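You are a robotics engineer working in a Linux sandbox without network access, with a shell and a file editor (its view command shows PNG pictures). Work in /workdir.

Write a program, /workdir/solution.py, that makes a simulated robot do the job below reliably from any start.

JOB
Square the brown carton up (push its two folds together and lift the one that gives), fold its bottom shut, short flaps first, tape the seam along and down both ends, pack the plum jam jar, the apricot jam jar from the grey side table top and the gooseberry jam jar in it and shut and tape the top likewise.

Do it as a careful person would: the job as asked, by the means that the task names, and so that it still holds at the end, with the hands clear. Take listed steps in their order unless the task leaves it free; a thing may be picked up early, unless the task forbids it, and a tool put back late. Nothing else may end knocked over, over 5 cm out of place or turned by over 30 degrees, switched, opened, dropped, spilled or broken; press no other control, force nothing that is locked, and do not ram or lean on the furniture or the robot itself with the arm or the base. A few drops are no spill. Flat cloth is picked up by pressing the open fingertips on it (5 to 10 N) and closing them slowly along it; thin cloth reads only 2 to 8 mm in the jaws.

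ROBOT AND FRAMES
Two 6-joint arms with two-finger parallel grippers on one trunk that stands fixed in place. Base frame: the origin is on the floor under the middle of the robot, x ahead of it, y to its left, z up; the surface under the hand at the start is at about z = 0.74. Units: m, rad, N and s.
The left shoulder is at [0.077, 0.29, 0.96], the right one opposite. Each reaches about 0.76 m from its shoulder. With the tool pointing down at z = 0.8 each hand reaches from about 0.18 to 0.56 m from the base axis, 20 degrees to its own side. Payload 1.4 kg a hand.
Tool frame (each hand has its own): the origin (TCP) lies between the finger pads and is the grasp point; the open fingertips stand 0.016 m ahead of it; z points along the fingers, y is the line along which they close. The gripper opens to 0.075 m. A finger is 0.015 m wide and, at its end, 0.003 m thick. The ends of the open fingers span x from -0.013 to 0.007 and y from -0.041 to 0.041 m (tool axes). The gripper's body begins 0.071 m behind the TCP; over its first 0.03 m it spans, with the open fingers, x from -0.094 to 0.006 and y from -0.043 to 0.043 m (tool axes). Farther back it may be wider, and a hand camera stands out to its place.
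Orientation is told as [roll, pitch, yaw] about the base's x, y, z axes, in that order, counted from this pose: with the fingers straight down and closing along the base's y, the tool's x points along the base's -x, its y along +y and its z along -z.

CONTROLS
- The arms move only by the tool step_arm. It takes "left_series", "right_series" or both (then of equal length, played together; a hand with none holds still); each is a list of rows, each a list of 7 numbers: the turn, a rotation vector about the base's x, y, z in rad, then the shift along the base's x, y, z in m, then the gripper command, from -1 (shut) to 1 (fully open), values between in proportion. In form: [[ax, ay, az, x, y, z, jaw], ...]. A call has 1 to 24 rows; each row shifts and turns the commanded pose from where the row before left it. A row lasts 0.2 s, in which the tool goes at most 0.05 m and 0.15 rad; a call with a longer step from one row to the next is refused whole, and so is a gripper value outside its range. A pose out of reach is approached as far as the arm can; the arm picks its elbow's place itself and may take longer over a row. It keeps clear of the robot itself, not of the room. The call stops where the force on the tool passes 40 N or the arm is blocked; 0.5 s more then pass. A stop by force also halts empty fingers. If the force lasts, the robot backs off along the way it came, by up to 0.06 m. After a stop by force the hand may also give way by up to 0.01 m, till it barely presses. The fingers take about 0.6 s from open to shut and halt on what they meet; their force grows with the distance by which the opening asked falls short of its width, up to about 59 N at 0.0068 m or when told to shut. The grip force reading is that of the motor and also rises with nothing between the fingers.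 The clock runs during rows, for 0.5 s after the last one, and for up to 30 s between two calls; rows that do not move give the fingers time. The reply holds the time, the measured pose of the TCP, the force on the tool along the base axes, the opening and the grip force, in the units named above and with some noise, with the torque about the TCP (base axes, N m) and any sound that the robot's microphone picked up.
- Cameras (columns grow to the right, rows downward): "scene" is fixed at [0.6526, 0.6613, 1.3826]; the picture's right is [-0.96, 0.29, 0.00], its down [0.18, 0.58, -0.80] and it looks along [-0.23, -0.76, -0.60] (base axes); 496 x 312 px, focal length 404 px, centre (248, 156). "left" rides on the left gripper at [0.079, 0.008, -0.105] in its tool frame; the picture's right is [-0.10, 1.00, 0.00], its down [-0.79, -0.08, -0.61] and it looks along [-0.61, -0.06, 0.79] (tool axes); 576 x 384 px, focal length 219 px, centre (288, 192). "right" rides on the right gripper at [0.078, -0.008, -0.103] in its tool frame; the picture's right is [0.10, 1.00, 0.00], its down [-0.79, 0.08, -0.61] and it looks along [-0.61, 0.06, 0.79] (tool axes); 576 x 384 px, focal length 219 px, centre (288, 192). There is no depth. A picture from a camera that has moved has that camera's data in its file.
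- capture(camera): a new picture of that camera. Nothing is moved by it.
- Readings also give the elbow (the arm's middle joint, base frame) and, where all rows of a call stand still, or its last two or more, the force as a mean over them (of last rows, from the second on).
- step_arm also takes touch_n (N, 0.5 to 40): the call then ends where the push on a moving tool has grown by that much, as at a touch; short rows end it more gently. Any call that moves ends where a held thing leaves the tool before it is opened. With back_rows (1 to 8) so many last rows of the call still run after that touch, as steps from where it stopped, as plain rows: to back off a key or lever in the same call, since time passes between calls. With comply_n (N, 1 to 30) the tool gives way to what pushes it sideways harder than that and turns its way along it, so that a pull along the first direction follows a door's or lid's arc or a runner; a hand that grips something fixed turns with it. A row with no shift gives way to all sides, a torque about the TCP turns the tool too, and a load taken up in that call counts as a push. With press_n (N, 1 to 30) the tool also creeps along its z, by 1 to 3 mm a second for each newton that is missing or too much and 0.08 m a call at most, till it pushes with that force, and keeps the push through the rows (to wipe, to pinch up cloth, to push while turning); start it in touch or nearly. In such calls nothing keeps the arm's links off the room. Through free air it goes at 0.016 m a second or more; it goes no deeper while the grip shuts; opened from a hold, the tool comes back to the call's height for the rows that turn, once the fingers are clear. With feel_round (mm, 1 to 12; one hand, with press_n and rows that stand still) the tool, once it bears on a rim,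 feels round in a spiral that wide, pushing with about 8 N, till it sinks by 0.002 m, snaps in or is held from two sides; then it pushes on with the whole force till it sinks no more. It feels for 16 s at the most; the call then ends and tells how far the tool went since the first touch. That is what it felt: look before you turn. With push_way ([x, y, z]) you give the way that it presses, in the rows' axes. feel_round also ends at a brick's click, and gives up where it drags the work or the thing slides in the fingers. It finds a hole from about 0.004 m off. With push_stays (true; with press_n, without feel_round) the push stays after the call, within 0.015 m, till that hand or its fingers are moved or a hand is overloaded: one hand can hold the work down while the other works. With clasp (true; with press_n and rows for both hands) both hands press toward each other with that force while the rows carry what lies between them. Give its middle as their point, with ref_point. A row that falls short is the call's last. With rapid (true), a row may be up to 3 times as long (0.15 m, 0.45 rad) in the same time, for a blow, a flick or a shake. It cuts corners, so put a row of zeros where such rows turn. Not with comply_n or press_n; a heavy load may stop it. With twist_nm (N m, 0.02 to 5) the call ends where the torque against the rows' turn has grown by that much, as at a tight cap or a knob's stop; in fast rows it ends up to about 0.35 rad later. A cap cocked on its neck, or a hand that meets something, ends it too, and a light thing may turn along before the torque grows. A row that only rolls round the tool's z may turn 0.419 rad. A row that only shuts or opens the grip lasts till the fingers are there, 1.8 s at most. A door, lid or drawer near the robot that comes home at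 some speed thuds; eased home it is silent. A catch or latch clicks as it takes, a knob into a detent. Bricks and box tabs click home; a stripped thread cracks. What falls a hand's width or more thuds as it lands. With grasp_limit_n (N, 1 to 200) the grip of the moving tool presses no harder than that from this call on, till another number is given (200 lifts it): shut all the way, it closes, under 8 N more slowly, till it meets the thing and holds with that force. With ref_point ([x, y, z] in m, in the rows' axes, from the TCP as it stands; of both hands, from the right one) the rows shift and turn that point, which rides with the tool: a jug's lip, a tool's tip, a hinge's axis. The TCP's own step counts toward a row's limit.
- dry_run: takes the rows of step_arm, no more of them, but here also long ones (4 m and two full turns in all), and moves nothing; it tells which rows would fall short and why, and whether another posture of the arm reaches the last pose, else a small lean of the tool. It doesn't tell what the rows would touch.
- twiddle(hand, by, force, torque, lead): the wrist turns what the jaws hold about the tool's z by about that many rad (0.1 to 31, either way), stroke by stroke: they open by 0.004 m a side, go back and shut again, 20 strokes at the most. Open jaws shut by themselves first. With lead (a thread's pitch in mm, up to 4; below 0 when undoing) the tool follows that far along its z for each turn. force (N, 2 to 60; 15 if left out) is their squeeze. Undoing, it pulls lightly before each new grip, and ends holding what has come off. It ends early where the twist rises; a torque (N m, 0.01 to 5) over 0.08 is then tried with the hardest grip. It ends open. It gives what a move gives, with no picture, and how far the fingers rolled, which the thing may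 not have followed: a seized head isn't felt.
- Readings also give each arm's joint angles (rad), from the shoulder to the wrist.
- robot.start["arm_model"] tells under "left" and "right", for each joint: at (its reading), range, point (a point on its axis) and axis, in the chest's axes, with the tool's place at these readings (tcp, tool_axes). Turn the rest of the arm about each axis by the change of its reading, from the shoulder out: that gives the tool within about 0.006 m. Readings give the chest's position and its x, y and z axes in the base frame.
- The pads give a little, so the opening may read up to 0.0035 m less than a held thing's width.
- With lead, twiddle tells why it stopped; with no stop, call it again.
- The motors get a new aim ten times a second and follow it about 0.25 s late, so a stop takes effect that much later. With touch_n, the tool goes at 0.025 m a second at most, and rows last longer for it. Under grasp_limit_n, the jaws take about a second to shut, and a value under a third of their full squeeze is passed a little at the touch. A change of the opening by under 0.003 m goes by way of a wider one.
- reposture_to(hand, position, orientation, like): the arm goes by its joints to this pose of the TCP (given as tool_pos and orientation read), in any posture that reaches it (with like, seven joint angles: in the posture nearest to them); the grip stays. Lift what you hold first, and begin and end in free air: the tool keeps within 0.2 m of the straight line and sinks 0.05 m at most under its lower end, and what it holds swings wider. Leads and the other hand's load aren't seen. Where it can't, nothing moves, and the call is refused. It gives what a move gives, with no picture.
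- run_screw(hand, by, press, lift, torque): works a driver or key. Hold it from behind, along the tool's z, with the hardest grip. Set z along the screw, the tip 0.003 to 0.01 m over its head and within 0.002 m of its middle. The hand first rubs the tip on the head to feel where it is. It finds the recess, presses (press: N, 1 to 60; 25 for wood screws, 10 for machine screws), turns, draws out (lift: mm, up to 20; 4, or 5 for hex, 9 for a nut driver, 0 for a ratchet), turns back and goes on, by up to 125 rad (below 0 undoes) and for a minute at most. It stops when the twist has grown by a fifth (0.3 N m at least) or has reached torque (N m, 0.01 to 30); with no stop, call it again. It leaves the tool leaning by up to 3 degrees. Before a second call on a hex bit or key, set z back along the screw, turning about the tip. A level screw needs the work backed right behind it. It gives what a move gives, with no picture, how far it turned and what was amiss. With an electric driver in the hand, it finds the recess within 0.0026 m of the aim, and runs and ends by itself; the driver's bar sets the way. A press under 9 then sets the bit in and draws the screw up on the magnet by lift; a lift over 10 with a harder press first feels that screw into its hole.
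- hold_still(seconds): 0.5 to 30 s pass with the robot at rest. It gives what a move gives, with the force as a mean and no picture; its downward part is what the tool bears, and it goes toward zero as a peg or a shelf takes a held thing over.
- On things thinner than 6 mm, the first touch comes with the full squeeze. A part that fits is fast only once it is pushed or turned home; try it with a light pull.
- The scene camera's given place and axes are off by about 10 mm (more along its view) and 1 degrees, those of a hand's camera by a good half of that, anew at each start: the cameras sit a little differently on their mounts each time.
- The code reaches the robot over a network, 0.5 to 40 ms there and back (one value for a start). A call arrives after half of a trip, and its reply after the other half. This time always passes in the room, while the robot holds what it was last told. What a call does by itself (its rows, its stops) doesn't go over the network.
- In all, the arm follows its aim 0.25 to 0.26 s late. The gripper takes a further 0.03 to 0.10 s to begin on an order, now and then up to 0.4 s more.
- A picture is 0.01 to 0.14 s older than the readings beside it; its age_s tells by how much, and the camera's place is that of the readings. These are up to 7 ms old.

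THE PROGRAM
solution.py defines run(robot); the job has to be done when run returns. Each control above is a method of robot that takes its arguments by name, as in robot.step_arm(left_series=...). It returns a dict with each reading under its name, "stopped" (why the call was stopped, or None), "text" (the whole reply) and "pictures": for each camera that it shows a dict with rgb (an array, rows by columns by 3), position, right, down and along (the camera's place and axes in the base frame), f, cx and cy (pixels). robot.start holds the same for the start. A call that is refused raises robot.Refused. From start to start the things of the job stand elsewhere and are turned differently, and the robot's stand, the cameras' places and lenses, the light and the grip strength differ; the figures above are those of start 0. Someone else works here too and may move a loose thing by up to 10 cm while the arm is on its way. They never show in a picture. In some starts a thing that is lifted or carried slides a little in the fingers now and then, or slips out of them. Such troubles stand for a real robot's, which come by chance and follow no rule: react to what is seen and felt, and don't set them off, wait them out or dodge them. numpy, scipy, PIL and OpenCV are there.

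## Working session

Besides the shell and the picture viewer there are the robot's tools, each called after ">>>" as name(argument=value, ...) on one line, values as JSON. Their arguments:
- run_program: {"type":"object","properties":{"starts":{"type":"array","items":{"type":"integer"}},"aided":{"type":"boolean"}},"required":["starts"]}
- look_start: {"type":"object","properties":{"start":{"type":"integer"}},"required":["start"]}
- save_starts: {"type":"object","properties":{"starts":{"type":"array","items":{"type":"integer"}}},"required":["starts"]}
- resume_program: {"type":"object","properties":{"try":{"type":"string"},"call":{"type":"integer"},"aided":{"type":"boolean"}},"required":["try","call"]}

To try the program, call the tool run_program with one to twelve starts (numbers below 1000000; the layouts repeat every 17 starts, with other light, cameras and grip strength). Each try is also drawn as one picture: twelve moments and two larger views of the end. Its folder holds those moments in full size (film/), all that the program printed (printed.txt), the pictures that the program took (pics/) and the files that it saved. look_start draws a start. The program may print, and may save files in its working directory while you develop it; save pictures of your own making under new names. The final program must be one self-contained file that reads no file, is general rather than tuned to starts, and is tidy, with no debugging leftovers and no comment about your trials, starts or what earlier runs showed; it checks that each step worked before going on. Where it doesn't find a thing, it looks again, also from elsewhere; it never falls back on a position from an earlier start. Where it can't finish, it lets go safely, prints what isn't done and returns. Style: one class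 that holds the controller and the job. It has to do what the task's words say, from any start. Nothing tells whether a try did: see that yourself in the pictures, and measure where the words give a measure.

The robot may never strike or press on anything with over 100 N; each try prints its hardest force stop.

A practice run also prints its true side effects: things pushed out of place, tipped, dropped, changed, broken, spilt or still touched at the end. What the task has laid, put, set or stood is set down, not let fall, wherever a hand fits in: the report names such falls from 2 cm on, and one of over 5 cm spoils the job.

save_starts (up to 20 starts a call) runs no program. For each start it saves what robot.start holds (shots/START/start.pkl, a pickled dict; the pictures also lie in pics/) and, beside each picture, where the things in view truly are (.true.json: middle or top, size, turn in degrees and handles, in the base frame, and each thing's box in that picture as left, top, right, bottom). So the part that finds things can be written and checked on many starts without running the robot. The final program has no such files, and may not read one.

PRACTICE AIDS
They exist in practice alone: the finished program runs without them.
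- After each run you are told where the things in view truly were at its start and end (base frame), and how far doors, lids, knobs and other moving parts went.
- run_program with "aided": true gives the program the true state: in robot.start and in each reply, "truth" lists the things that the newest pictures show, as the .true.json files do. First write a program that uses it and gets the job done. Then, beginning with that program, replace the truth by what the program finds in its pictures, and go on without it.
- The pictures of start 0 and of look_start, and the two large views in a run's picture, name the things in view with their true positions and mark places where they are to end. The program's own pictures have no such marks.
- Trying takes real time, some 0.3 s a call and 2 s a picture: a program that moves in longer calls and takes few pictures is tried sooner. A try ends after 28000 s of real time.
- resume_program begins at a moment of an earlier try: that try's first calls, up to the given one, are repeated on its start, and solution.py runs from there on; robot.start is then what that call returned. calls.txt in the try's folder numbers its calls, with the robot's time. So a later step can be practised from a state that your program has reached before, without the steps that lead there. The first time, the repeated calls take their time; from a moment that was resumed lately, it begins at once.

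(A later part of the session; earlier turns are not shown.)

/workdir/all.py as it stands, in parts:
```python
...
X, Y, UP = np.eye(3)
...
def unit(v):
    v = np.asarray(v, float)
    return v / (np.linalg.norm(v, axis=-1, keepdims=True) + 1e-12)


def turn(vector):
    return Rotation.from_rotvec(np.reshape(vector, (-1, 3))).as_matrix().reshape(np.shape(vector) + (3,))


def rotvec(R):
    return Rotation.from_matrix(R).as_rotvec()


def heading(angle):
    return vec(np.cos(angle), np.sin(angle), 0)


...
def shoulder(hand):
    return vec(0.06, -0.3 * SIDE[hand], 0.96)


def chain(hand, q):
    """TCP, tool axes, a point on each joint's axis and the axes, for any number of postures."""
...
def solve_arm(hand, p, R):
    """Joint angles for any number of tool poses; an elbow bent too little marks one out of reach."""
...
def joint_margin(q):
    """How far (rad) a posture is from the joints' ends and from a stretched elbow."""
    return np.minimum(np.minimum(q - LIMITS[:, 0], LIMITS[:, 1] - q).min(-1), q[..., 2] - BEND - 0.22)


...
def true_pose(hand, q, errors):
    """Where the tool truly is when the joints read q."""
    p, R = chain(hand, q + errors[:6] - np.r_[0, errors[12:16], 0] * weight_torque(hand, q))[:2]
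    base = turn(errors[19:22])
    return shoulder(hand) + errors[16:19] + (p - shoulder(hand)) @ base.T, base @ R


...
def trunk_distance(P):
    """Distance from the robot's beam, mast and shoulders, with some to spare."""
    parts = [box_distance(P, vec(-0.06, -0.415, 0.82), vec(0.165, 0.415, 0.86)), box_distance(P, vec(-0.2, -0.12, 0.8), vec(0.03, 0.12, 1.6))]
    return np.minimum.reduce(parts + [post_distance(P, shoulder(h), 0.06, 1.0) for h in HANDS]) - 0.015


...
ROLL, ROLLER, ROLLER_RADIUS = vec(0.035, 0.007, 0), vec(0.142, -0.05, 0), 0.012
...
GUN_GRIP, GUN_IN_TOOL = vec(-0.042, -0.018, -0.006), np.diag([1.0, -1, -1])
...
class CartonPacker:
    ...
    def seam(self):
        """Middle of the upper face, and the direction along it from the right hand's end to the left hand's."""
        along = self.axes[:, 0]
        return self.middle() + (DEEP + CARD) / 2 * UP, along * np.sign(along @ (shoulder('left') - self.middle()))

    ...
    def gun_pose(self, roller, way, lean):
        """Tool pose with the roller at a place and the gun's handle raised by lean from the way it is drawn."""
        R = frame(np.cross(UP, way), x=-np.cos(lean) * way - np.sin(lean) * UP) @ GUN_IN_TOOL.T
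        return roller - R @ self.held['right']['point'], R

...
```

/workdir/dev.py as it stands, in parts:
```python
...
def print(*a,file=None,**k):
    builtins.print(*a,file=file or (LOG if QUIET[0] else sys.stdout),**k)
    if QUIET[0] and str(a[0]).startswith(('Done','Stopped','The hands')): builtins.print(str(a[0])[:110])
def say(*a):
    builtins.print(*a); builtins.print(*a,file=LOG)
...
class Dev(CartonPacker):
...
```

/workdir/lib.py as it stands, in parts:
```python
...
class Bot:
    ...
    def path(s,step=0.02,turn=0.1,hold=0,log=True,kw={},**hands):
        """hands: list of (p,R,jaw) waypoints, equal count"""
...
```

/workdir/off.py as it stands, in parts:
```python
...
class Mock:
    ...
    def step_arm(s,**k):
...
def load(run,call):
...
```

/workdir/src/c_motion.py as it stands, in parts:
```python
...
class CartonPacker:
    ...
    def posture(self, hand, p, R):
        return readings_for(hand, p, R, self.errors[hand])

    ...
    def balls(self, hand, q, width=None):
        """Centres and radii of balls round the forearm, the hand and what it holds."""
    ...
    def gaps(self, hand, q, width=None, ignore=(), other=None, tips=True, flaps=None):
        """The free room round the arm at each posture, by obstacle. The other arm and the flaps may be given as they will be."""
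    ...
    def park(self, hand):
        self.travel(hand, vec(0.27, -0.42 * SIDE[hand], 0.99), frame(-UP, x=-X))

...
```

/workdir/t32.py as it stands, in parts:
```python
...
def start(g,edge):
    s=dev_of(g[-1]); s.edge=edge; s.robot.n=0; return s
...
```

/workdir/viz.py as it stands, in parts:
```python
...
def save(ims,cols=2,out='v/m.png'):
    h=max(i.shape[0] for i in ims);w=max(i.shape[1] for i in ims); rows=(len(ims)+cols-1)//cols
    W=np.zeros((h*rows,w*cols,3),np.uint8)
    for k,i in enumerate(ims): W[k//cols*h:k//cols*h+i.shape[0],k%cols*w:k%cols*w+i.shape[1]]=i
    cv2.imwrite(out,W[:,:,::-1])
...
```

View /workdir/v/m.png

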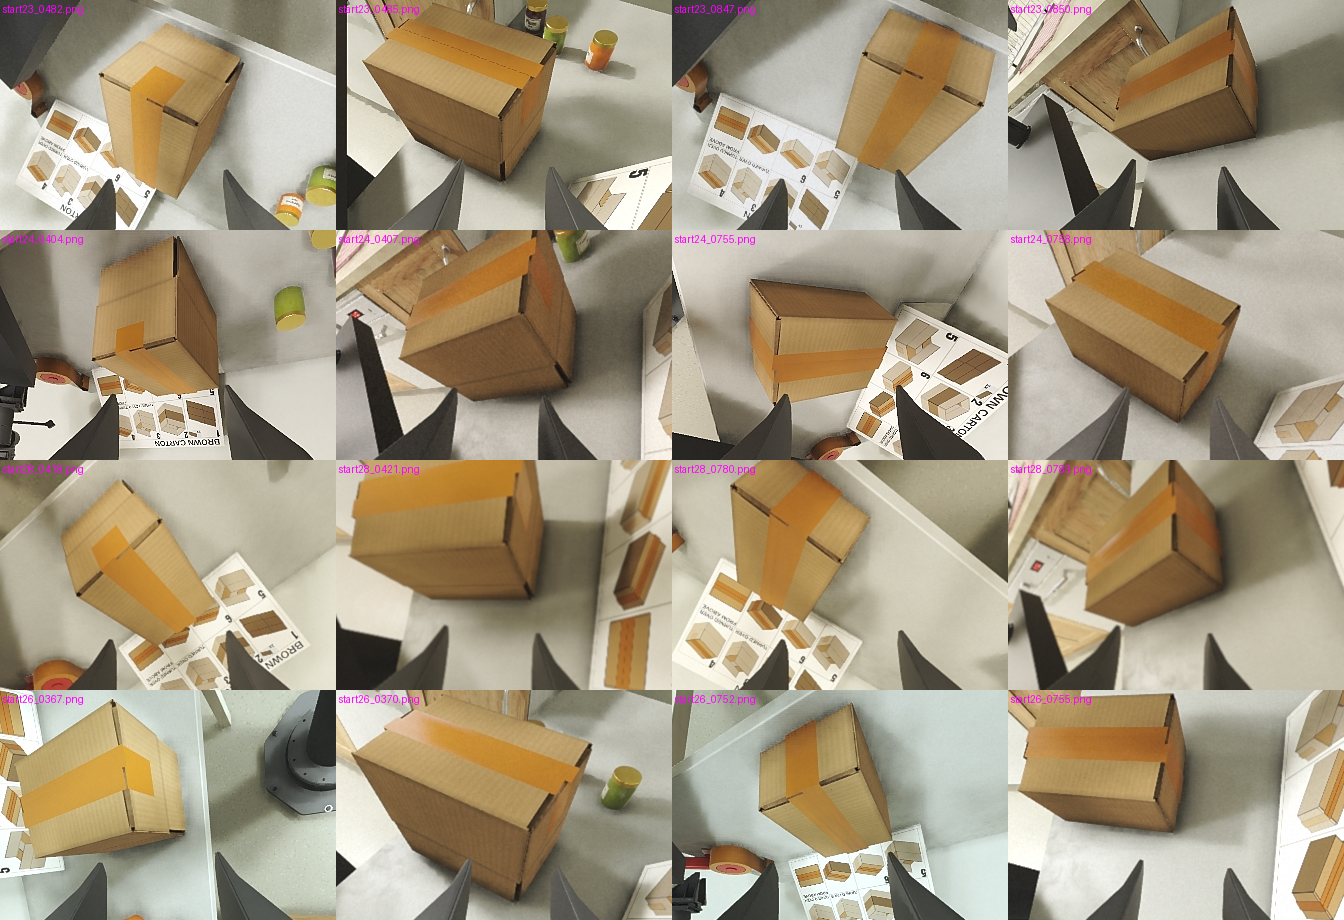

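```bash
cd /workdir && cat > t45.py <<'EOF'
from off import *
import re
for r in ('081_start21','081_start23','081_start25','081_start28','081_start30','081_start35'):
  for c in re.findall(r'CK edge call (\d+)',open('runs/%s/log.txt'%r).read()):
    s=load(r,int(c)); top,way=s.seam(); o=''
    for lean in (46,43,40,37,34):
        q=np.array([s.posture('right',*s.gun_pose(top+x*way+z*UP,way,np.radians(lean))) for x,z in ((0.122,0.012),(0.122,-0.014),(0.114,-0.055))])
        g=s.gaps('right',q,ignore=['carton']); n=min(g,key=lambda n:g[n].min())
        o+=' | %d m%.2f j%d %s %d'%(lean,joint_margin(q).min(),np.minimum(q-LIMITS[:,0],LIMITS[:,1]-q).min(0).argmin(),n,g[n].min()*1000)
    print(r,c,o)
EOF
python t45.py 2>&1 | tail -20; for s in 21 23 24 28 30; do grep -E "roller" runs/081_start$s/log.txt | grep -E "\] 1[01][0-9] -(14|53|55)" | cut -c1-110; done
```

```text
081_start21 377  | 46 m0.43 j3 trunk -4 | 43 m0.40 j3 trunk -11 | 40 m0.36 j3 trunk -17 | 37 m0.33 j3 trunk -23 | 34 m0.29 j3 trunk -29
081_start21 730  | 46 m0.11 j3 trunk 9 | 43 m0.09 j3 trunk 3 | 40 m0.07 j3 trunk -2 | 37 m0.04 j3 trunk -8 | 34 m0.02 j3 trunk -14
081_start23 460  | 46 m0.57 j3 trunk -35 | 43 m0.55 j3 trunk -41 | 40 m0.52 j3 trunk -47 | 37 m0.50 j3 trunk -53 | 34 m0.47 j3 trunk -59
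081_start23 825  | 46 m0.29 j3 trunk -29 | 43 m0.28 j3 trunk -35 | 40 m0.26 j3 trunk -42 | 37 m0.25 j3 trunk -48 | 34 m0.23 j3 trunk -54
081_start25 374  | 46 m0.36 j2 arm 30 | 43 m0.37 j2 trunk 25 | 40 m0.35 j3 trunk 18 | 37 m0.31 j3 trunk 12 | 34 m0.26 j3 trunk 6
081_start25 717  | 46 m0.00 j3 arm 29 | 43 m-0.03 j3 trunk 28 | 40 m-0.07 j3 trunk 21 | 37 m-0.10 j3 trunk 15 | 34 m-0.14 j3 trunk 10
081_start28 395  | 46 m0.42 j3 trunk 15 | 43 m0.38 j3 trunk 8 | 40 m0.35 j3 trunk 2 | 37 m0.31 j3 trunk -3 | 34 m0.27 j3 trunk -8
081_start28 758  | 46 m0.08 j3 trunk 15 | 43 m0.06 j3 trunk 9 | 40 m0.04 j3 trunk 3 | 37 m0.01 j3 trunk -2 | 34 m-0.01 j3 trunk -7
081_start30 349  | 46 m0.34 j2 arm 29 | 43 m0.34 j2 arm 29 | 40 m0.34 j2 arm 29 | 37 m0.32 j3 arm 29 | 34 m0.27 j3 arm 25
081_start30 756  | 46 m0.01 j3 arm 28 | 43 m-0.04 j3 arm 27 | 40 m-0.08 j3 arm 25 | 37 m-0.12 j3 arm 26 | 34 m-0.16 j3 trunk 20
081_start35 394  | 46 m0.43 j2 trunk 26 | 43 m0.41 j3 trunk 19 | 40 m0.37 j3 trunk 13 | 37 m0.33 j3 trunk 7 | 34 m0.28 j3 trunk 1
081_start35 750  | 46 m0.06 j3 arm 25 | 43 m0.04 j3 arm 21 | 40 m0.01 j3 trunk 19 | 37 m-0.02 j3 trunk 13 | 34 m-0.05 j3 trunk 8
[383] 109 -14 roller (96.1,6.0,-13.2) a 44 F (-4.2,1.4,-0.1) left (82,-67,-36) (3.4,-0.2,-10.4)
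[384] 109 -53 roller (95.9,7.8,-56.8) a 45 F (-4.3,0.7,-0.8) left (82,-67,-36) (3.4,-0.2,-10.4)
[385] 109 -55 roller (101.1,-2.8,-50.6) a 57 F (-3.0,2.4,-1.2) left (82,-67,-36) (3.4,-0.2,-10.4)
[386] 111 -55 roller (112.6,-3.1,-57.2) a 59 F (0.8,3.3,1.4) left (81,-67,-35) (1.1,-0.3,-10.8)
[736] 113 -14 roller (104.9,4.3,-12.6) a 45 F (-5.4,0.1,-1.4) left (83,-67,-37) (2.5,-0.3,-10.6)
[737] 113 -53 roller (104.9,3.9,-58.1) a 45 F (-4.7,1.3,-0.7) left (83,-67,-37) (2.5,-0.3,-10.6)
[738] 113 -55 roller (109.9,-4.7,-52.9) a 57 F (-3.9,0.4,-2.8) left (83,-66,-37) (2.7,-0.3,-10.5)
[739] 115 -55 roller (118.2,-5.6,-56.7) a 59 F (0.3,1.2,-0.1) left (82,-66,-37) (0.7,-0.4,-10.8)
[465] 113 -14 roller (109.6,-0.3,-14.1) a 45 F (-5.4,0.7,-0.9) left (85,-67,-37) (2.7,-0.2,-10.5)
[466] 113 -53 roller (109.8,0.1,-55.9) a 46 F (-5.2,0.8,-0.9) left (85,-67,-37) (2.7,-0.2,-10.5)
[467] 113 -55 roller (112.0,-3.8,-51.2) a 58 F (-3.9,1.3,-1.2) left (85,-67,-37) (2.7,-0.2,-10.5)
[468] 115 -55 roller (118.3,-2.8,-54.9) a 59 F (0.3,1.3,0.7) left (84,-67,-37) (0.4,-0.2,-10.5)
[831] 113 -14 roller (110.8,-0.9,-12.0) a 45 F (-5.7,0.3,-1.1) left (83,-78,-33) (3.1,-0.3,-10.6)
[832] 113 -53 roller (111.4,-8.3,-33.6) a 46 F (-6.7,-1.2,-5.6) left (83,-78,-33) (3.1,-0.3,-10.7)
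[833] 113 -55 roller (114.0,-13.0,-30.6) a 57 F (-5.5,-3.2,-8.0) left (83,-78,-33) (3.1,-0.4,-10.6)
[834] 115 -55 roller (119.2,-14.2,-31.6) a 58 F (-0.7,-2.3,-6.2) left (82,-78,-33) (0.4,-0.4,-9.6)
[388] 113 -14 roller (102.4,3.0,-12.0) a 45 F (-4.6,0.6,0.1) left (83,-66,-36) (3.4,-0.4,-10.7)
[389] 113 -53 roller (103.3,-5.6,-30.9) a 45 F (-6.4,-1.9,-5.2) left (84,-68,-36) (3.4,0.2,-11.0)
[390] 113 -55 roller (103.8,-13.3,-26.1) a 57 F (-4.6,-2.1,-6.2) left (84,-69,-37) (3.4,0.5,-11.1)
[391] 115 -55 roller (115.9,-11.0,-36.5) a 59 F (-0.3,-0.6,-2.4) left (83,-69,-37) (0.5,0.5,-11.3)
[739] 111 -14 roller (108.6,0.0,-13.9) a 45 F (-4.8,1.8,0.6) left (85,-66,-39) (3.0,-0.3,-10.9)
[740] 111 -53 roller (108.4,1.9,-55.9) a 46 F (-4.8,1.4,0.4) left (85,-66,-39) (2.9,-0.2,-10.9)
[741] 111 -55 roller (113.6,-2.1,-54.9) a 58 F (-3.5,3.5,1.7) left (85,-66,-39) (3.0,-0.2,-10.8)
[742] 113 -55 roller (118.4,-2.4,-56.1) a 59 F (1.0,4.0,3.5) left (84,-66,-39) (0.8,-0.4,-10.8)
[402] 113 -14 roller (109.7,2.7,-13.8) a 46 F (-7.2,-2.2,-2.0) left (83,-66,-35) (2.1,-0.1,-11.7)
[403] 113 -53 roller (106.5,3.1,-56.5) a 46 F (-6.5,-1.1,-2.3) left (82,-66,-35) (2.2,0.0,-11.7)
[404] 113 -55 roller (111.4,-2.0,-50.4) a 58 F (-4.7,-0.3,-2.4) left (82,-66,-35) (2.2,0.0,-11.7)
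[405] 115 -55 roller (121.2,-1.0,-55.2) a 60 F (-1.4,-3.0,-2.6) left (82,-65,-35) (0.1,-0.4,-11.8)
[764] 113 -14 roller (110.2,1.1,-12.3) a 45 F (-6.4,-0.9,-1.8) left (83,-67,-36) (2.5,0.1,-11.5)
[765] 113 -53 roller (111.7,-10.3,-27.8) a 47 F (-8.0,-4.6,-7.7) left (83,-66,-36) (2.5,-0.1,-11.4)
[766] 113 -55 roller (115.2,-19.1,-23.6) a 59 F (-5.5,-4.2,-7.7) left (83,-66,-36) (2.5,-0.1,-11.4)
[767] 115 -55 roller (119.3,-21.5,-22.7) a 59 F (-0.2,-1.4,-4.9) left (83,-66,-36) (-0.7,-0.1,-12.0)
[355] 113 -14 roller (105.3,2.2,-10.8) a 45 F (-5.6,-0.6,-1.8) left (89,-67,-36) (3.0,-0.3,-11.9)
[356] 113 -53 roller (105.8,4.1,-56.8) a 46 F (-5.5,-0.8,-1.6) left (89,-67,-36) (3.0,-0.3,-11.9)
[357] 113 -55 roller (109.9,-4.1,-51.6) a 58 F (-4.8,-1.2,-3.3) left (89,-67,-36) (2.9,-0.2,-11.9)
[358] 115 -55 roller (118.4,-0.7,-56.1) a 59 F (-1.9,-4.6,-4.1) left (88,-67,-36) (0.0,-0.3,-11.1)
[761] 113 -14 roller (106.9,2.4,-13.5) a 45 F (-4.6,1.8,0.3) left (97,-73,-32) (3.0,-0.2,-11.5)
[762] 113 -53 roller (107.2,6.4,-57.4) a 46 F (-5.2,0.3,-0.4) left (97,-73,-32) (2.9,-0.2,-11.6)
[763] 113 -55 roller (112.2,-0.1,-54.1) a 58 F (-3.1,4.0,2.2) left (97,-73,-32) (3.1,-0.2,-11.5)
[764] 115 -55 roller (118.2,1.1,-57.0) a 59 F (-0.3,0.3,0.1) left (95,-73,-31) (0.2,-0.3,-10.8)
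```

```bash
cd /workdir && sed -n 1,225p src/a_geometry.py | grep -v "^\s*$" | sed -n 60,175p; grep -h "^station" runs/081_*/log.txt
```

```text
    return best, x
# ---------------------------------------------------------------- the arms
UPPER, FORE, BEND, KNUCKLE = 0.264, 0.25224, 0.24017, 0.0739
WRIST_TO_TCP = vec(0.044, 0, 0.1663)
LIMITS = np.array([[-2.583, 3.019], [-1.536, 2.059], [0.035, 3.054],
                   [-1.536, 1.536], [0.035, 3.107], [-2.059, 2.059]])
STIFFNESS = vec(80, 80, 80, 10, 10, 10)
FRICTION = vec(0.003, 0.006, 0.004, 0.005, 0.004, 0.004)
TIP = vec(-0.003, 0, 0.016)
PADS_APART, BRACE = 0.026, 0.036
def jaw_for(width):
    return width / 0.0375 - 1
def shoulder(hand):
    return vec(0.06, -0.3 * SIDE[hand], 0.96)
def chain(hand, q):
    """TCP, tool axes, a point on each joint's axis and the axes, for any number of postures."""
    side = SIDE[hand]
    a = [q[..., i, None] for i in range(6)]
    out = np.cos(side * a[0]) * X + np.sin(side * a[0]) * Y
    across = np.cos(side * a[0]) * Y - np.sin(side * a[0]) * X
    fore, pitch = a[1] + a[2] - BEND, a[1] + a[2] + a[3] - np.pi / 2
    ahead = np.cos(pitch) * out - np.sin(pitch) * UP
    under = -np.sin(pitch) * out - np.cos(pitch) * UP
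    root = shoulder(hand) + 0.02 * out
    elbow = root + UPPER * (np.sin(a[1]) * out + np.cos(a[1]) * UP)
    knuckle = elbow + FORE * (np.sin(fore) * out + np.cos(fore) * UP)
    wrist = knuckle + KNUCKLE * ahead
    z = np.sin(a[4]) * ahead + side * np.cos(a[4]) * across
    beside = np.sin(a[4]) * across - side * np.cos(a[4]) * ahead
    c, s = np.cos(side * a[5]), np.sin(side * a[5])
    R = np.stack([c * under + s * beside, c * beside - s * under, z], -1)
    points = np.stack([root - 0.02 * out, root, elbow, knuckle, wrist, wrist], -2)
    axes = np.stack([side * UP + 0 * out, across, across, across, side * under, side * z], -2)
    return wrist + R @ WRIST_TO_TCP, R, points, axes
def solve_arm(hand, p, R):
    """Joint angles for any number of tool poses; an elbow bent too little marks one out of reach."""
    side = SIDE[hand]
    w = p - R @ WRIST_TO_TCP - shoulder(hand)
    yaw = np.arctan2(w[..., 1], w[..., 0])
    c, s = np.cos(yaw)[..., None], np.sin(yaw)[..., None]
    out, across = c * X + s * Y, c * Y - s * X
    x, z = R[..., 0], R[..., 2]
    pitch = np.arctan2(-z[..., 2] + 0 * yaw, np.sum(z * out, -1))
    under = -np.sin(pitch)[..., None] * out - np.cos(pitch)[..., None] * UP
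    roll = np.arctan2(np.sum(np.cross(under, x) * z, -1), np.sum(under * x, -1))
    r = np.hypot(w[..., 0], w[..., 1]) - 0.02 - KNUCKLE * np.cos(pitch)
    height = w[..., 2] + KNUCKLE * np.sin(pitch)
    bend = np.arccos(np.clip((r * r + height ** 2 - UPPER ** 2 - FORE ** 2) / (2 * UPPER * FORE), -1, 1))
    lean = np.arctan2(r, height) - np.arctan2(FORE * np.sin(bend), UPPER + FORE * np.cos(bend))
    swing = np.arccos(np.clip(side * np.sum(z * across, -1), -1, 1))
    return np.stack([side * yaw, lean, bend + BEND, pitch + np.pi / 2 - lean - bend - BEND, swing, side * roll], -1)
def joint_margin(q):
    """How far (rad) a posture is from the joints' ends and from a stretched elbow."""
    return np.minimum(np.minimum(q - LIMITS[:, 0], LIMITS[:, 1] - q).min(-1), q[..., 2] - BEND - 0.22)
def eased(hand, p, R, by=0.25):
    """Upright tool axes tilted away from the shoulder, which the wrist needs when the hand is high."""
    return turn(by * R[..., 2, 2:] ** 4 * unit(np.cross(p - shoulder(hand), UP))) @ R
def joint_torque(hand, q, force, point):
    """Torques with which the joints exert a force at a point given in tool axes."""
    p, R, points, axes = chain(hand, q)
    lever = (p + spin(R, point))[..., None, :] - points
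    return np.sum(np.cross(axes, lever) * np.asarray(force)[..., None, :], -1)
def weight_torque(hand, q):
    """Torques with which the joints bear the arm's own weight."""
    p, R, points, axes = chain(hand, q)
    middles = [(points[..., i, :] + points[..., i + 1, :]) / 2 for i in (1, 2, 3, 4)] + [p + R @ vec(-0.035, 0, -0.1)]
    torque = np.zeros(q.shape)
    for i, (mass, middle) in enumerate(zip((1.2, 0.9, 0.45, 0.4, 0.6), middles)):
        lever = middle[..., None, :] - points[..., :i + 2, :]
        torque[..., :i + 2] += 9.81 * mass * np.cross(axes[..., :i + 2, :], lever)[..., 2]
    return torque
# An arm's errors: joint zeros, camera shift and turn, give under weight, base shift and turn, focal length.
ERROR_MEAN = np.r_[np.zeros(12), 0.001, 0.0015, 0.009, 0.0, np.zeros(7)]
ERROR_SPREAD = np.r_[[0.04] * 6, [0.007] * 3, [0.01] * 3, 0.001, 0.002, 0.006, 0.015, [0.005] * 3, [0.01] * 3, 0.01]
def true_pose(hand, q, errors):
    """Where the tool truly is when the joints read q."""
    p, R = chain(hand, q + errors[:6] - np.r_[0, errors[12:16], 0] * weight_torque(hand, q))[:2]
    base = turn(errors[19:22])
    return shoulder(hand) + errors[16:19] + (p - shoulder(hand)) @ base.T, base @ R
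def readings_for(hand, p, R, errors):
    """What the joints read when the tool truly is at p, R."""
    base = turn(errors[19:22])
    q = solve_arm(hand, shoulder(hand) + (p - shoulder(hand) - errors[16:19]) @ base, base.T @ R) - errors[:6]
    return q + np.r_[0, errors[12:16], 0] * weight_torque(hand, q)
def hand_balls(hand, width):
    """Balls (x, y, z, radius in tool axes) that fill the hand, all but its fingertips."""
    balls = []
    for s in (-1, 1):
        for x, z, r in ((-0.001, -0.02, 0.005), (-0.018, -0.02, 0.005), (-0.002, -0.04, 0.007), (-0.004, -0.06, 0.01),
                        (-0.033, -0.048, 0.009), (-0.058, -0.064, 0.009), (-0.082, -0.07, 0.009)):
            balls.append((x, s * (width / 2 + r), z, r))
        for x in (-0.005, -0.044, -0.083):
            balls.append((x, s * max(0.034, width / 2 + 0.012), -0.086, 0.013))
    balls += [(x, 0, -0.086, 0.014) for x in (-0.005, -0.083)]
    balls += [(-0.044, 0, z, 0.032) for z in (-0.105, -0.135, -0.166, -0.195, -0.218)]
    balls += [(0.079, -0.008 * SIDE[hand], -0.104, 0.02), (0.045, 0, -0.12, 0.01), (0.01, 0, -0.125, 0.01)]
    return np.array(balls)
def box_distance(P, low, high):
    d = np.maximum(low - P, P - high)
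    return np.linalg.norm(np.maximum(d, 0), axis=-1) + np.minimum(d.max(-1), 0)
def post_distance(P, middle, radius, top):
    d = np.stack([np.linalg.norm(P[..., :2] - middle[:2], axis=-1) - radius, P[..., 2] - top], -1)
    return np.linalg.norm(np.maximum(d, 0), axis=-1) + np.minimum(d.max(-1), 0)
def trunk_distance(P):
    """Distance from the robot's beam, mast and shoulders, with some to spare."""
    parts = [box_distance(P, vec(-0.06, -0.415, 0.82), vec(0.165, 0.415, 0.86)), box_distance(P, vec(-0.2, -0.12, 0.8), vec(0.03, 0.12, 1.6))]
    return np.minimum.reduce(parts + [post_distance(P, shoulder(h), 0.06, 1.0) for h in HANDS]) - 0.015
station 32.0 (0.416,-0.077,0.740) inside 0.055 room 0.042
station 24.000000000000004 (0.444,-0.129,0.740) inside 0.020 room 0.079
station 40.0 (0.382,-0.030,0.740) inside 0.012 room 0.040
station 29.000000000000004 (0.427,-0.096,0.740) inside 0.069 room 0.039
station 23.0 (0.447,-0.136,0.740) inside 0.018 room 0.098
station 20.0 (0.455,-0.156,0.740) inside 0.019 room 0.090
station 14.999999999999998 (0.466,-0.191,0.740) inside 0.010 room 0.091
station 29.000000000000004 (0.427,-0.096,0.740) inside 0.036 room 0.046
station 17.0 (0.462,-0.177,0.740) inside 0.014 room 0.103
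station 29.000000000000004 (0.427,-0.096,0.740) inside 0.028 room 0.046
station 29.000000000000004 (0.427,-0.096,0.740) inside 0.033 room 0.080
station 24.000000000000004 (0.444,-0.129,0.740) inside 0.018 room 0.096
```

```bash
cd /workdir && cat > t45.py <<'EOF'
from off import *
import re
G0=GUN_IN_TOOL.copy()
for r in ('081_start21','081_start23','081_start25','081_start28','081_start30'):
  for c in re.findall(r'CK edge call (\d+)',open('runs/%s/log.txt'%r).read()):
    s=load(r,int(c)); top,way=s.seam(); o=''
    for t in (0,0.15,0.3,0.45):
        dev.GUN_IN_TOOL=G=G0@turn(t*Y)
        s.held['right']['point']=G@(ROLLER-GUN_GRIP); s.held['right']['balls']=np.column_stack([(GUN_BALLS[:, :3] - GUN_GRIP) @ G.T, GUN_BALLS[:, 3]])
        q=np.array([s.posture('right',*s.gun_pose(top+x*way+z*UP,way,np.radians(lean))) for x,z,lean in ((-0.135,-0.05,97),(-0.11,0.02,97),(-0.03,0.012,90),(0.09,0.012,50),(0.122,0.012,44),(0.122,-0.014,40),(0.114,-0.055,40),(0.15,-0.03,59),(0.145,0.05,59))])
        g=s.gaps('right',q,ignore=['carton']); m=joint_margin(q)
        P,rad=s.balls('right',q[6]); k=(trunk_distance(P)-rad).argmin()
        o+=' | z%.2f m%.2f@%d %.2f tr%d#%d arm%d lf%d'%(G[2]@X,m.min(),m.argmin(),m[:2].min(),g['trunk'].min()*1000,k,g['arm'][4:].min()*1000,g['leaflet'].min()*1000)
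    print(r[-2:],o)
EOF
python t45.py 2>&1 | tail -20
```

```text
21  | z0.00 m0.36@6 0.67 tr-17#28 arm30 lf61 | z0.15 m0.64@6 0.68 tr-29#28 arm30 lf61 | z0.30 m0.63@5 0.71 tr-36#28 arm30 lf61 | z0.43 m0.55@5 0.77 tr-39#28 arm30 lf61
21  | z0.00 m0.07@6 0.40 tr-2#28 arm30 lf18 | z0.15 m0.36@6 0.72 tr-13#28 arm30 lf18 | z0.30 m0.63@5 0.75 tr-18#28 arm30 lf18 | z0.43 m0.54@5 0.81 tr-20#28 arm30 lf18
23  | z0.00 m0.52@6 0.73 tr-47#28 arm25 lf53 | z0.15 m0.59@5 0.85 tr-57#28 arm25 lf53 | z0.30 m0.49@5 0.87 tr-63#28 arm25 lf53 | z0.43 m0.43@5 0.92 tr-64#28 arm25 lf53
23  | z0.00 m0.26@6 0.45 tr-42#28 arm16 lf19 | z0.15 m0.56@6 0.77 tr-52#28 arm16 lf19 | z0.30 m0.52@5 0.88 tr-58#28 arm16 lf19 | z0.43 m0.45@5 0.93 tr-59#28 arm16 lf19
25  | z0.00 m0.35@6 0.55 tr18#28 arm30 lf115 | z0.15 m0.47@6 0.57 tr7#28 arm30 lf115 | z0.30 m0.61@6 0.62 tr0#28 arm30 lf115 | z0.43 m0.66@5 0.69 tr-2#28 arm30 lf115
25  | z0.00 m-0.07@6 0.50 tr21#28 arm29 lf73 | z0.15 m0.24@6 0.58 tr11#28 arm29 lf73 | z0.30 m0.52@6 0.62 tr5#28 arm29 lf73 | z0.43 m0.64@5 0.70 tr3#28 arm29 lf73
28  | z0.00 m0.35@6 0.62 tr2#28 arm30 lf55 | z0.15 m0.62@0 0.62 tr-7#28 arm30 lf55 | z0.30 m0.66@0 0.66 tr-13#28 arm30 lf55 | z0.43 m0.60@5 0.72 tr-14#28 arm30 lf55
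28  | z0.00 m0.04@6 0.39 tr3#28 arm30 lf26 | z0.15 m0.33@6 0.67 tr-5#28 arm30 lf26 | z0.30 m0.66@5 0.71 tr-10#28 arm30 lf26 | z0.43 m0.58@5 0.76 tr-11#28 arm30 lf26
30  | z0.00 m0.34@6 0.53 tr43#28 arm29 lf115 | z0.15 m0.45@6 0.54 tr34#28 arm29 lf115 | z0.30 m0.58@6 0.59 tr29#28 arm29 lf115 | z0.43 m0.65@1 0.65 tr29#48 arm29 lf115
30  | z0.00 m-0.08@6 0.52 tr37#51 arm28 lf81 | z0.15 m0.23@6 0.53 tr29#28 arm28 lf81 | z0.30 m0.45@6 0.58 tr24#28 arm28 lf81 | z0.43 m0.58@6 0.66 tr24#28 arm28 lf81
```

```bash
cd /workdir && cat solution.py && cat > solution.py <<'EOF'
import sys; sys.path.insert(0,'/workdir')
from dev import *
import dev
def run(robot):
    s=Dev(robot); s.park('left')
    G0=np.diag([1.0,-1,-1]); first=True
    for ang in (40,46,52):
      st=(shoulder('right')+0.42*heading(np.radians(ang)))*(1,1,0); way=unit((shoulder('left')-st)*(1,1,0))
      for zt in (0.908,0.842):
        o='%d %.2f'%(ang,zt)
        for t,lean in ((0,46),(0.1,40),(0.15,36)):
            dev.GUN_IN_TOOL=G=G0@turn(t*Y); s.held['right']={'point':G@(ROLLER-GUN_GRIP),'balls':np.zeros((0,4))}
            top=st+zt*UP
            qs=[s.aim['right']]+[s.posture('right',*s.gun_pose(top+x*way+z*UP,way,np.radians(l))) for x,z,l in ((0,0.05,65),(0.122,0.012,lean+2),(0.114,-0.055,lean))]
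            track=np.vstack([np.linspace(a,b,7)[1:] for a,b in zip(qs,qs[1:])]); p0,R0=s.sent['right']; rows=[]
            for q in track:
                p,R=chain('right',q)[:2]; rows.append([float(x) for x in (*rotvec(R@R0.T),*(p-p0),1.0)]); p0,R0=p,R
            r=robot.dry_run(right_series=rows); g=s.gaps('right',track[-1])['trunk']; s.held['right']=None
            say(o,t,lean,'gap %d'%(g*1000),r['text'].replace('\n',' ')[:(400 if first else 170)]); first=False
EOF
```

```text
import os; os.environ['OMP_NUM_THREADS']=os.environ['OPENBLAS_NUM_THREADS']='1'
import sys; sys.path.insert(0,'/workdir')
from dev import *
cv2.setNumThreads(1)
def run(robot):
    QUIET[0]=True
    s=Dev(robot)
    try:
        s.work()
    except Exception as e:
        say('CRASH',repr(e),' '.join('%s:%d'%(x.name,x.lineno) for x in traceback.extract_tb(sys.exc_info()[2])[1:]),'call',s.robot.n)
    for c in ('scene',): s.look(c)
    say(' '.join(getattr(s,'cks',[])),'cpu %.0f'%time.process_time())
```

>>> run_program(starts=[0], aided=true)

```text
start 0: the program ran to its end; ended at 4 s after 19 calls; force stops 0; side effects: none; picture: runs/082_start0/film.png
truly, at the start (base frame, m): brown carton middle [0.425, -0.12, 0.742], turned -135.0 degrees; plum jam jar middle [0.693, 0.174, 0.771], turned -81.0 degrees; brown carton inside top [0.395, -0.09, 0.813], turned -135.0 degrees; apricot jam jar middle [0.568, 0.063, 0.771], turned 64.0 degrees; gooseberry jam jar middle [0.657, -0.061, 0.771], turned 150.0 degrees; brown carton back bottom flap middle [0.267, -0.159, 0.751], turned to 0.0 degrees (shut 90.0, open 0.0); brown carton back wall middle [0.326, -0.218, 0.751], turned to 178.0 degrees (shut 90.0, open 0.0); brown carton front bottom flap middle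 [0.366, -0.06, 0.742], turned to 0.0 degrees (shut 90.0, open 0.0); brown carton left bottom flap middle [0.39, -0.042, 0.748], turned to 0.0 degrees (shut 90.0, open 0.0); brown carton left wall middle [0.446, -0.099, 0.748], turned to 2.0 degrees (shut 90.0, open 0.0); brown carton back top flap middle [0.385, -0.278, 0.751], turned to 0.0 degrees (shut 90.0, open 0.0); brown carton front top flap middle [0.484, -0.179, 0.742], turned to 0.0 degrees (shut 90.0, open 0.0); brown carton left top flap middle [0.503, -0.155, 0.748], turned to 0.0 degrees (shut 90.0, open 0.0); red tape gun middle [0.247, -0.416, 0.769], turned -40.0 degrees; carton leaflet middle [0.632, -0.392, 0.873], turned -135.0 degrees
truly, at the end (base frame, m): brown carton middle [0.425, -0.12, 0.742], turned -135.0 degrees; plum jam jar middle [0.693, 0.174, 0.771], turned -81.0 degrees; brown carton inside top [0.395, -0.09, 0.813], turned -135.0 degrees; apricot jam jar middle [0.568, 0.063, 0.771], turned 64.0 degrees; gooseberry jam jar middle [0.657, -0.061, 0.771], turned 150.0 degrees; brown carton back bottom flap middle [0.267, -0.159, 0.751], turned to 0.0 degrees (shut 90.0, open 0.0); brown carton back wall middle [0.326, -0.218, 0.751], turned to 178.0 degrees (shut 90.0, open 0.0); brown carton front bottom flap middle [0.366, -0.06, 0.742], turned to 0.0 degrees (shut 90.0, open 0.0); brown carton left bottom flap middle [0.39, -0.042, 0.748], turned to 0.0 degrees (shut 90.0, open 0.0); brown carton left wall middle [0.446, -0.099, 0.748], turned to 2.0 degrees (shut 90.0, open 0.0); brown carton back top flap middle [0.385, -0.278, 0.751], turned to 0.0 degrees (shut 90.0, open 0.0); brown carton front top flap middle [0.484, -0.179, 0.742], turned to 0.0 degrees (shut 90.0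, open 0.0); brown carton left top flap middle [0.503, -0.155, 0.748], turned to 0.0 degrees (shut 90.0, open 0.0); red tape gun middle [0.247, -0.416, 0.769], turned -40.0 degrees; dish cloth middle [0.664, 0.565, 0.915], its own corners [[0.625, 0.57, 0.901], [0.625, 0.496, 0.903], [0.766, 0.521, 0.901], [0.633, 0.691, 0.901]], 39% lying open; carton leaflet middle [0.632, -0.392, 0.873], turned -135.0 degrees
truly, parts that move: brown carton back bottom flap turns from 90 (shut) to 0 (open) degrees: 0 at the start, 0 to 0 on the way, 0 at the end; brown carton back wall turns from 90 (shut) to 0 (open) degrees: 178 at the start, 178 to 178 on the way, 178 at the end; brown carton front bottom flap turns from 90 (shut) to 0 (open) degrees: 0 at the start, 0 to 0 on the way, 0 at the end; brown carton left bottom flap turns from 90 (shut) to 0 (open) degrees: 0 at the start, 0 to 0 on the way, 0 at the end; brown carton left wall turns from 90 (shut) to 0 (open) degrees: 2 at the start, 2 to 2 on the way, 2 at the end; brown carton back top flap turns from 90 (shut) to 0 (open) degrees: 0 at the start, 0 to 0 on the way, 0 at the end; brown carton front top flap turns from 90 (shut) to 0 (open) degrees: 0 at the start, 0 to 0 on the way, 0 at the end; brown carton left top flap turns from 90 (shut) to 0 (open) degrees: 0 at the start, 0 to 0 on the way, 0 at the end
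40 0.91 0 46 gap -21 every row is in reach
40 0.91 0.1 40 gap -41 every row is in reach
40 0.91 0.15 36 gap -53 every row is in reach
40 0.84 0 46 gap -21 every row is in reach
40 0.84 0.1 40 gap -41 every row is in reach
40 0.84 0.15 36 gap -53 every row is in reach
46 0.91 0 46 gap -51 every row is in reach
46 0.91 0.1 40 gap -71 every row is in reach
46 0.91 0.15 36 gap -84 every row is in reach
46 0.84 0 46 gap -51 every row is in reach
46 0.84 0.1 40 gap -71 every row is in reach
46 0.84 0.15 36 gap -84 every row is in reach
52 0.91 0 46 gap -84 every row is in reach
52 0.91 0.1 40 gap -73 every row is in reach
52 0.91 0.15 36 gap -74 every row is in reach
52 0.84 0 46 gap -84 every row is in reach
52 0.84 0.1 40 gap -73 right hand would fall short: row 18 (row 18: the arm would meet the other arm; short by 0.003 m and 0.0 rad; another posture of the arm reaches the last pose)
52 0.84 0.15 36 gap -73 right hand would fall short: row 15, 16, 17, 18 (row 15: the arm would meet the other arm; short by 0.008 m and 0.0 rad; no clear posture reaches the last pose from here;
```

```bash
cd /workdir && cat > solution.py <<'EOF'
import numpy as np
def run(robot):
    def gun(r):
        for t in r.get('truth',[]):
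            if 'tape' in t['name']: print(t['name'],t['centre'],t.get('yaw'),t.get('tilt'))
    print(robot.start['text'][:700])
    for c in ('scene','left','right'): gun(robot.capture(camera=c))
    for k in range(4):
        r=robot.step_arm(right_series=[[0,0,0,-0.0017,0.0018,0,-1]]*5)
        print(k,[l for l in r['text'].split('\n') if 'heard' in l or 'right_ft' in l]); gun(robot.capture(camera='scene'))
EOF
```

```text
(no output)
```

>>> resume_program(try="081_start22", call=424, aided=true)

```text
start 22: the program ran to its end; ended at 765 s after 11 calls; force stops 0; side effects: jam carton back bottom is still touched; jam tape gun is still touched; picture: runs/083_start22/film.png
truly, at the start (base frame, m): brown carton middle [0.315, -0.321, 0.742], turned -133.0 degrees; plum jam jar middle [0.542, -0.253, 0.771], turned -81.0 degrees; brown carton inside top [0.284, -0.292, 0.813], turned -133.0 degrees; apricot jam jar middle [0.47, -0.18, 0.771], turned -118.0 degrees; gooseberry jam jar middle [0.606, -0.074, 0.771], turned -56.0 degrees; brown carton left wall middle [0.335, -0.299, 0.748], turned to 2.0 degrees (shut 90.0, open 0.0); brown carton left bottom flap middle [0.277, -0.245, 0.748], turned to 0.0 degrees (shut 90.0, open 0.0); brown carton front bottom flap middle [0.254, -0.264, 0.742], turned to 0.0 degrees (shut 90.0, open 0.0); brown carton left top flap middle [0.393, -0.354, 0.748], turned to 0.0 degrees (shut 90.0, open 0.0); brown carton back wall middle [0.219, -0.423, 0.751], turned to 178.0 degrees (shut 90.0, open 0.0); brown carton front top flap middle [0.376, -0.379, 0.742], turned to 0.0 degrees (shut 90.0, open 0.0); brown carton back bottom flap middle [0.158, -0.366, 0.751], turned to 0.0 degrees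 (shut 90.0, open 0.0); brown carton back top flap middle [0.28, -0.481, 0.751], turned to 0.0 degrees (shut 90.0, open 0.0); carton leaflet middle [0.508, -0.559, 0.873], turned -134.0 degrees; red tape gun middle [0.11, -0.567, 0.769], turned -39.0 degrees
truly, at the end (base frame, m): plum jam jar middle [0.611, 0.047, 0.771], turned -52.0 degrees; brown carton inside top [0.428, -0.13, 0.901], turned -50.0 degrees; gooseberry jam jar middle [0.667, -0.039, 0.771], turned -39.0 degrees; brown carton back wall middle [0.488, -0.088, 0.859], turned to 92.8 degrees (shut 90.0, open 0.0); red tape gun middle [0.385, -0.073, 1.071], turned -37.0 degrees; brown carton back bottom flap middle [0.46, -0.111, 0.907], turned to 90.4 degrees (shut 90.0, open 0.0); brown carton left bottom flap middle [0.387, -0.082, 0.903], turned to 90.5 degrees (shut 90.0, open 0.0); brown carton left wall middle [0.365, -0.054, 0.859], turned to 87.2 degrees (shut 90.0, open 0.0); brown carton back top flap middle [0.487, -0.089, 0.775], turned to 0.3 degrees (shut 90.0, open 0.0); brown carton front bottom flap middle [0.401, -0.153, 0.907], turned to 90.3 degrees (shut 90.0, open 0.0); brown carton left top flap middle [0.365, -0.054, 0.779], turned to 0.0 degrees (shut 90.0, open 0.0); brown carton right bottom flap middle [0.474, -0.182, 0.902], turned to 91.9 degrees (shut 90.0, open 0.0); dish cloth middle [0.558, 0.388, 0.915], its own corners [[0.519, 0.394, 0.901], [0.519, 0.32, 0.903], [0.66, 0.344, 0.901], [0.527, 0.514, 0.901]], 39% lying open
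truly, parts that move: brown carton left wall turns from 90 (shut) to 0 (open) degrees: 2 at the start, 2 to 134.7 on the way, 87.2 at the end; brown carton left bottom flap turns from 90 (shut) to 0 (open) degrees: 0 at the start, 0 to 163.9 on the way, 90.5 at the end; brown carton front bottom flap turns from 90 (shut) to 0 (open) degrees: 0 at the start, -0.2 to 90.4 on the way, 90.3 at the end; brown carton left top flap turns from 90 (shut) to 0 (open) degrees: 0 at the start, 0 to 0 on the way, 0 at the end; brown carton back wall turns from 90 (shut) to 0 (open) degrees: 178 at the start, 45.3 to 178 on the way, 92.8 at the end; brown carton front top flap turns from 90 (shut) to 0 (open) degrees: 0 at the start, -0.3 to 1.5 on the way, 1.4 at the end; brown carton back bottom flap turns from 90 (shut) to 0 (open) degrees: 0 at the start, -4.9 to 90.4 on the way, 90.4 at the end; brown carton back top flap turns from 90 (shut) to 0 (open) degrees: 0 at the start, 0 to 2.2 on the way, 0.3 at the end
t: 758.6
left_tool_pos: [0.4538, -0.0351, 0.887]
left_orientation: [-1.011, -0.033, -0.304]
left_ft_force: [1.9, 0.0, 9.7]
left_wrist_torque: [-0.27, 0.1, -0.01]
left_width: 0.075
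left_grip_force: 1.4
left_joint angles: [0.421, 1.096, 0.0, 0.841, 0.988, 0.574, 0.216]
left_elbow: [0.2921, 0.1958, 1.081]
right_tool_pos: [0.4193, -0.082, 1.0896]
right_orientation: [-1.482, -1.269, 2.112]
right_ft_force: [5.7, 0.7, 4.2]
right_wrist_torque: [-0.23, 0.04, 0.17]
right_width: 0.0218
right_grip_force: 54.3
right_joint angles: [0.545, -0.311, 0.0, 2.416, -0.508, 1.489, -0.304]
right_elbow: [0.008, -0.331, 1.211]
left joints allow a turn about the tool's z of: [2.269, -1.92]
right joints allow a turn a
red tape gun [0.419, -0.109, 1.071] -38.0 95
red tape gun [0.419, -0.109, 1.071] -38.0 95
red tape gun [0.419, -0.109, 1.071] -38.0 95
0 ['right_ft_force: [2.2, -0.4, 2.3]']
red tape gun [0.411, -0.1, 1.071] -37.0 95
1 ['right_ft_force: [1.9, -0.1, 5.3]']
red tape gun [0.402, -0.09, 1.071] -37.0 95
2 ['right_ft_force: [1.2, -0.3, 2.9]']
red tape gun [0.393, -0.082, 1.071] -37.0 95
3 ['right_ft_force: [1.3, -0.5, 2.2]']
red tape gun [0.385, -0.073, 1.071] -37.0 95
```

```bash
cd /workdir; ls runs/083_start22/pics/ | grep png | tail -12 | tr '\n' ' '; python - <<'EOF'
from PIL import Image
import glob
fs=sorted(glob.glob('/workdir/runs/083_start22/pics/*.png'))[-7:]
W=Image.new('RGB',(1500,900))
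sc=[f for f in fs if 'scene' in f]
for k,f in enumerate([sc[0],sc[-1]]): W.paste(Image.open(f).convert('RGB').crop((150,70,400,250)).resize((750,540),Image.LANCZOS),(750*k,0))
for k,f in enumerate([f for f in fs if 'scene' not in f]): W.paste(Image.open(f).convert('RGB'),(600*k,530))
W.save('/workdir/v/m.png')
EOF
```

```text
472_scene.png 473_left.png 474_right.png 476_scene.png 478_scene.png 480_scene.png 482_scene.png 
```

View /workdir/v/m.png

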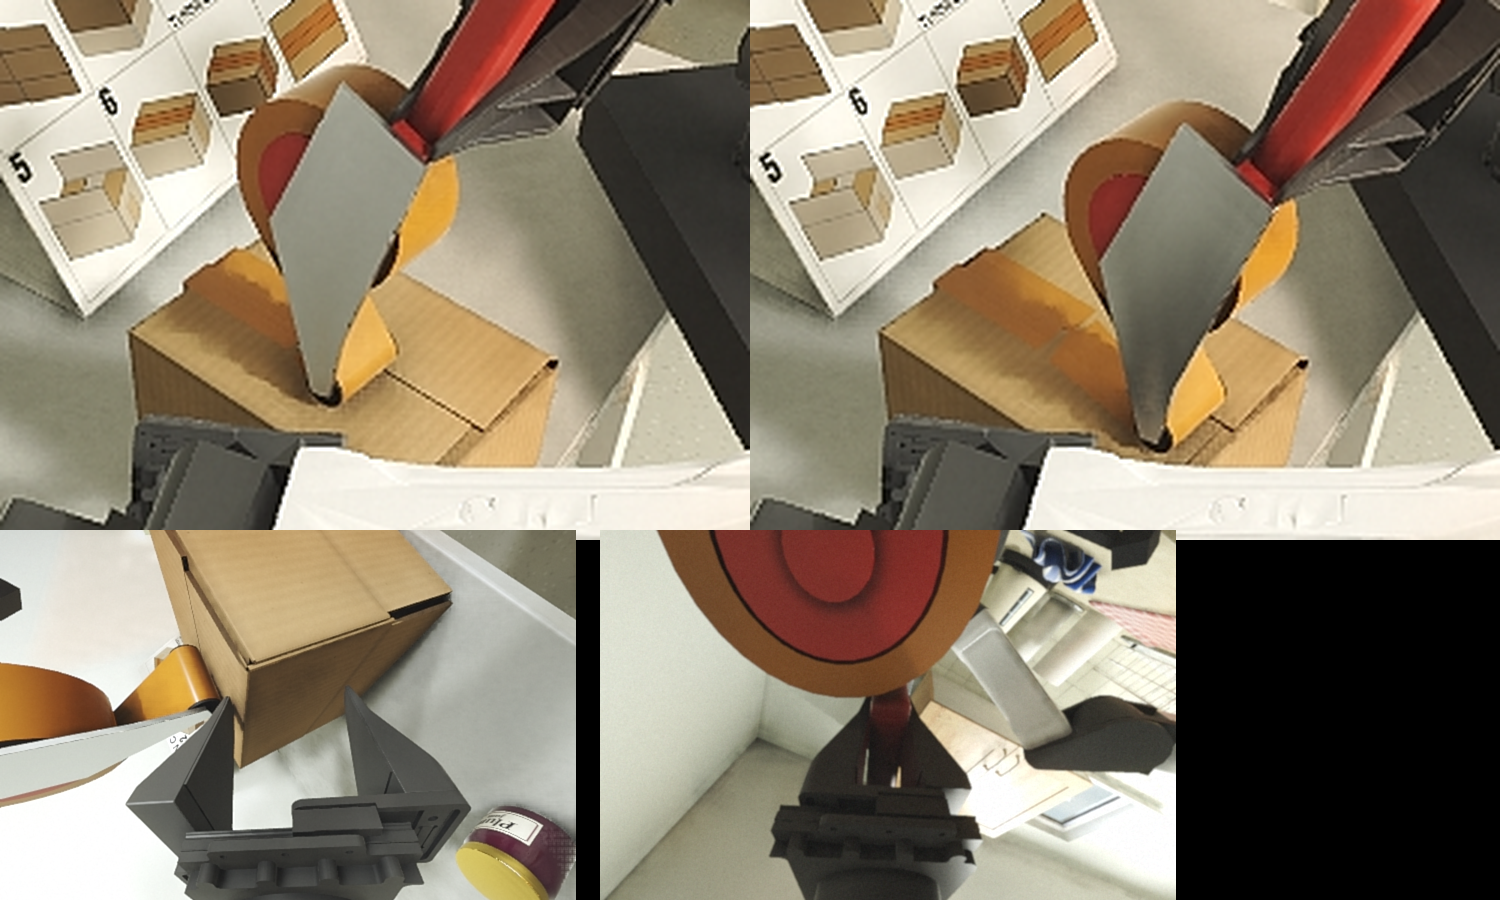

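```bash
cd /workdir && cat > t46.py <<'EOF'
from off import *
import re
s=load('081_start22',419)
R=Rotation.from_euler('xyz',[-1.482,-1.269,2.112]).as_matrix()@np.diag([-1.,1,-1]); q=solve_arm('right',vec(0.4193,-0.082,1.0896),R); p,R=true_pose('right',q,s.errors['right'])
top,way=s.seam(); B=np.column_stack([way,np.cross(UP,way),UP]); G=np.diag([1.,-1,-1])
print('424: gun z',f(R@G[:,2]@B*57.3,1),'roller',f((p+R@s.held['right']['point']-top)@B*1000,1),'lean',np.degrees(np.arctan2(-(R@G[:,0]@B)[2],-(R@G[:,0]@B)[0])))
for r,c in (('081_start22',439),('081_start22',545),('081_start22',982),('081_start32',406),('081_start32',526)):
    d=pickle.load(open('runs/%s/view_%04d.pkl'%(r,c),'rb')); st=d['state']; p,R=true_pose('right',st['aim']['right'],st['errors']['right']); t=d['T']['red tape gun']
    print(r,c,'model tilt %.1f'%np.degrees(np.arccos(-R[2,2])),'true',t['tilt'],'centre err',f((d['gauge'][0]@vec(*t['centre'])+d['gauge'][1]-(p-R@G@GUN_GRIP))@R@G*1000))
EOF
python t46.py; grep -h "tape gun" runs/0[4-7]*/printed.txt | head -5; grep -h "     gun (" runs/0[3-7]*/printed.txt runs/0[3-7]*/log.txt 2>/dev/null | cut -c1-60 | awk 'NR%3==0' | head -30
```

```text
424: gun z (0.3,57.3,-1.4) roller (22.5,-5.7,11.6) lean 69.79141076287245
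081_start22 439 model tilt 90.0 true 92 centre err (3,-6,0)
081_start22 545 model tilt 90.0 true 93 centre err (8,-7,0)
081_start22 982 model tilt 90.0 true 96 centre err (7,-1,-5)
081_start32 406 model tilt 90.0 true 90 centre err (11,-4,-2)
081_start32 526 model tilt 90.0 true 92 centre err (7,-5,-2)
['red tape gun'] .01]
['red tape gun']
    raise Unfinished('the tape gun could not be turned to hand')
dev.Unfinished: the tape gun could not be turned to hand
    raise Unfinished('the tape gun could not be turned to hand')
     gun (374,-310,769) -89.0 0 [[0.355, -0.217, 0.769]] 
     gun (375,-310,769) -89.0 0 [[0.356, -0.216, 0.769]] 
     gun (246,-464,769) -24.0 0 [[0.153, -0.442, 0.769]] 
     gun (217,-619,769) -29.0 0 [[0.127, -0.588, 0.769]] 
     gun (247,-416,769) -40.0 0 [[0.164, -0.369, 0.769]] 
     gun (247,-416,769) -40.0 0 [[0.164, -0.369, 0.769]] 
     gun (208,-644,769) 3.0 0 [[0.116, -0.666, 0.769]] 
     gun (237,-617,769) -39.0 0 [[0.153, -0.571, 0.769]] 
     gun (187,-504,769) 2.0 0 [[0.094, -0.524, 0.769]] 
     gun (113,-532,769) -15.0 0 [[0.019, -0.524, 0.769]] 
```

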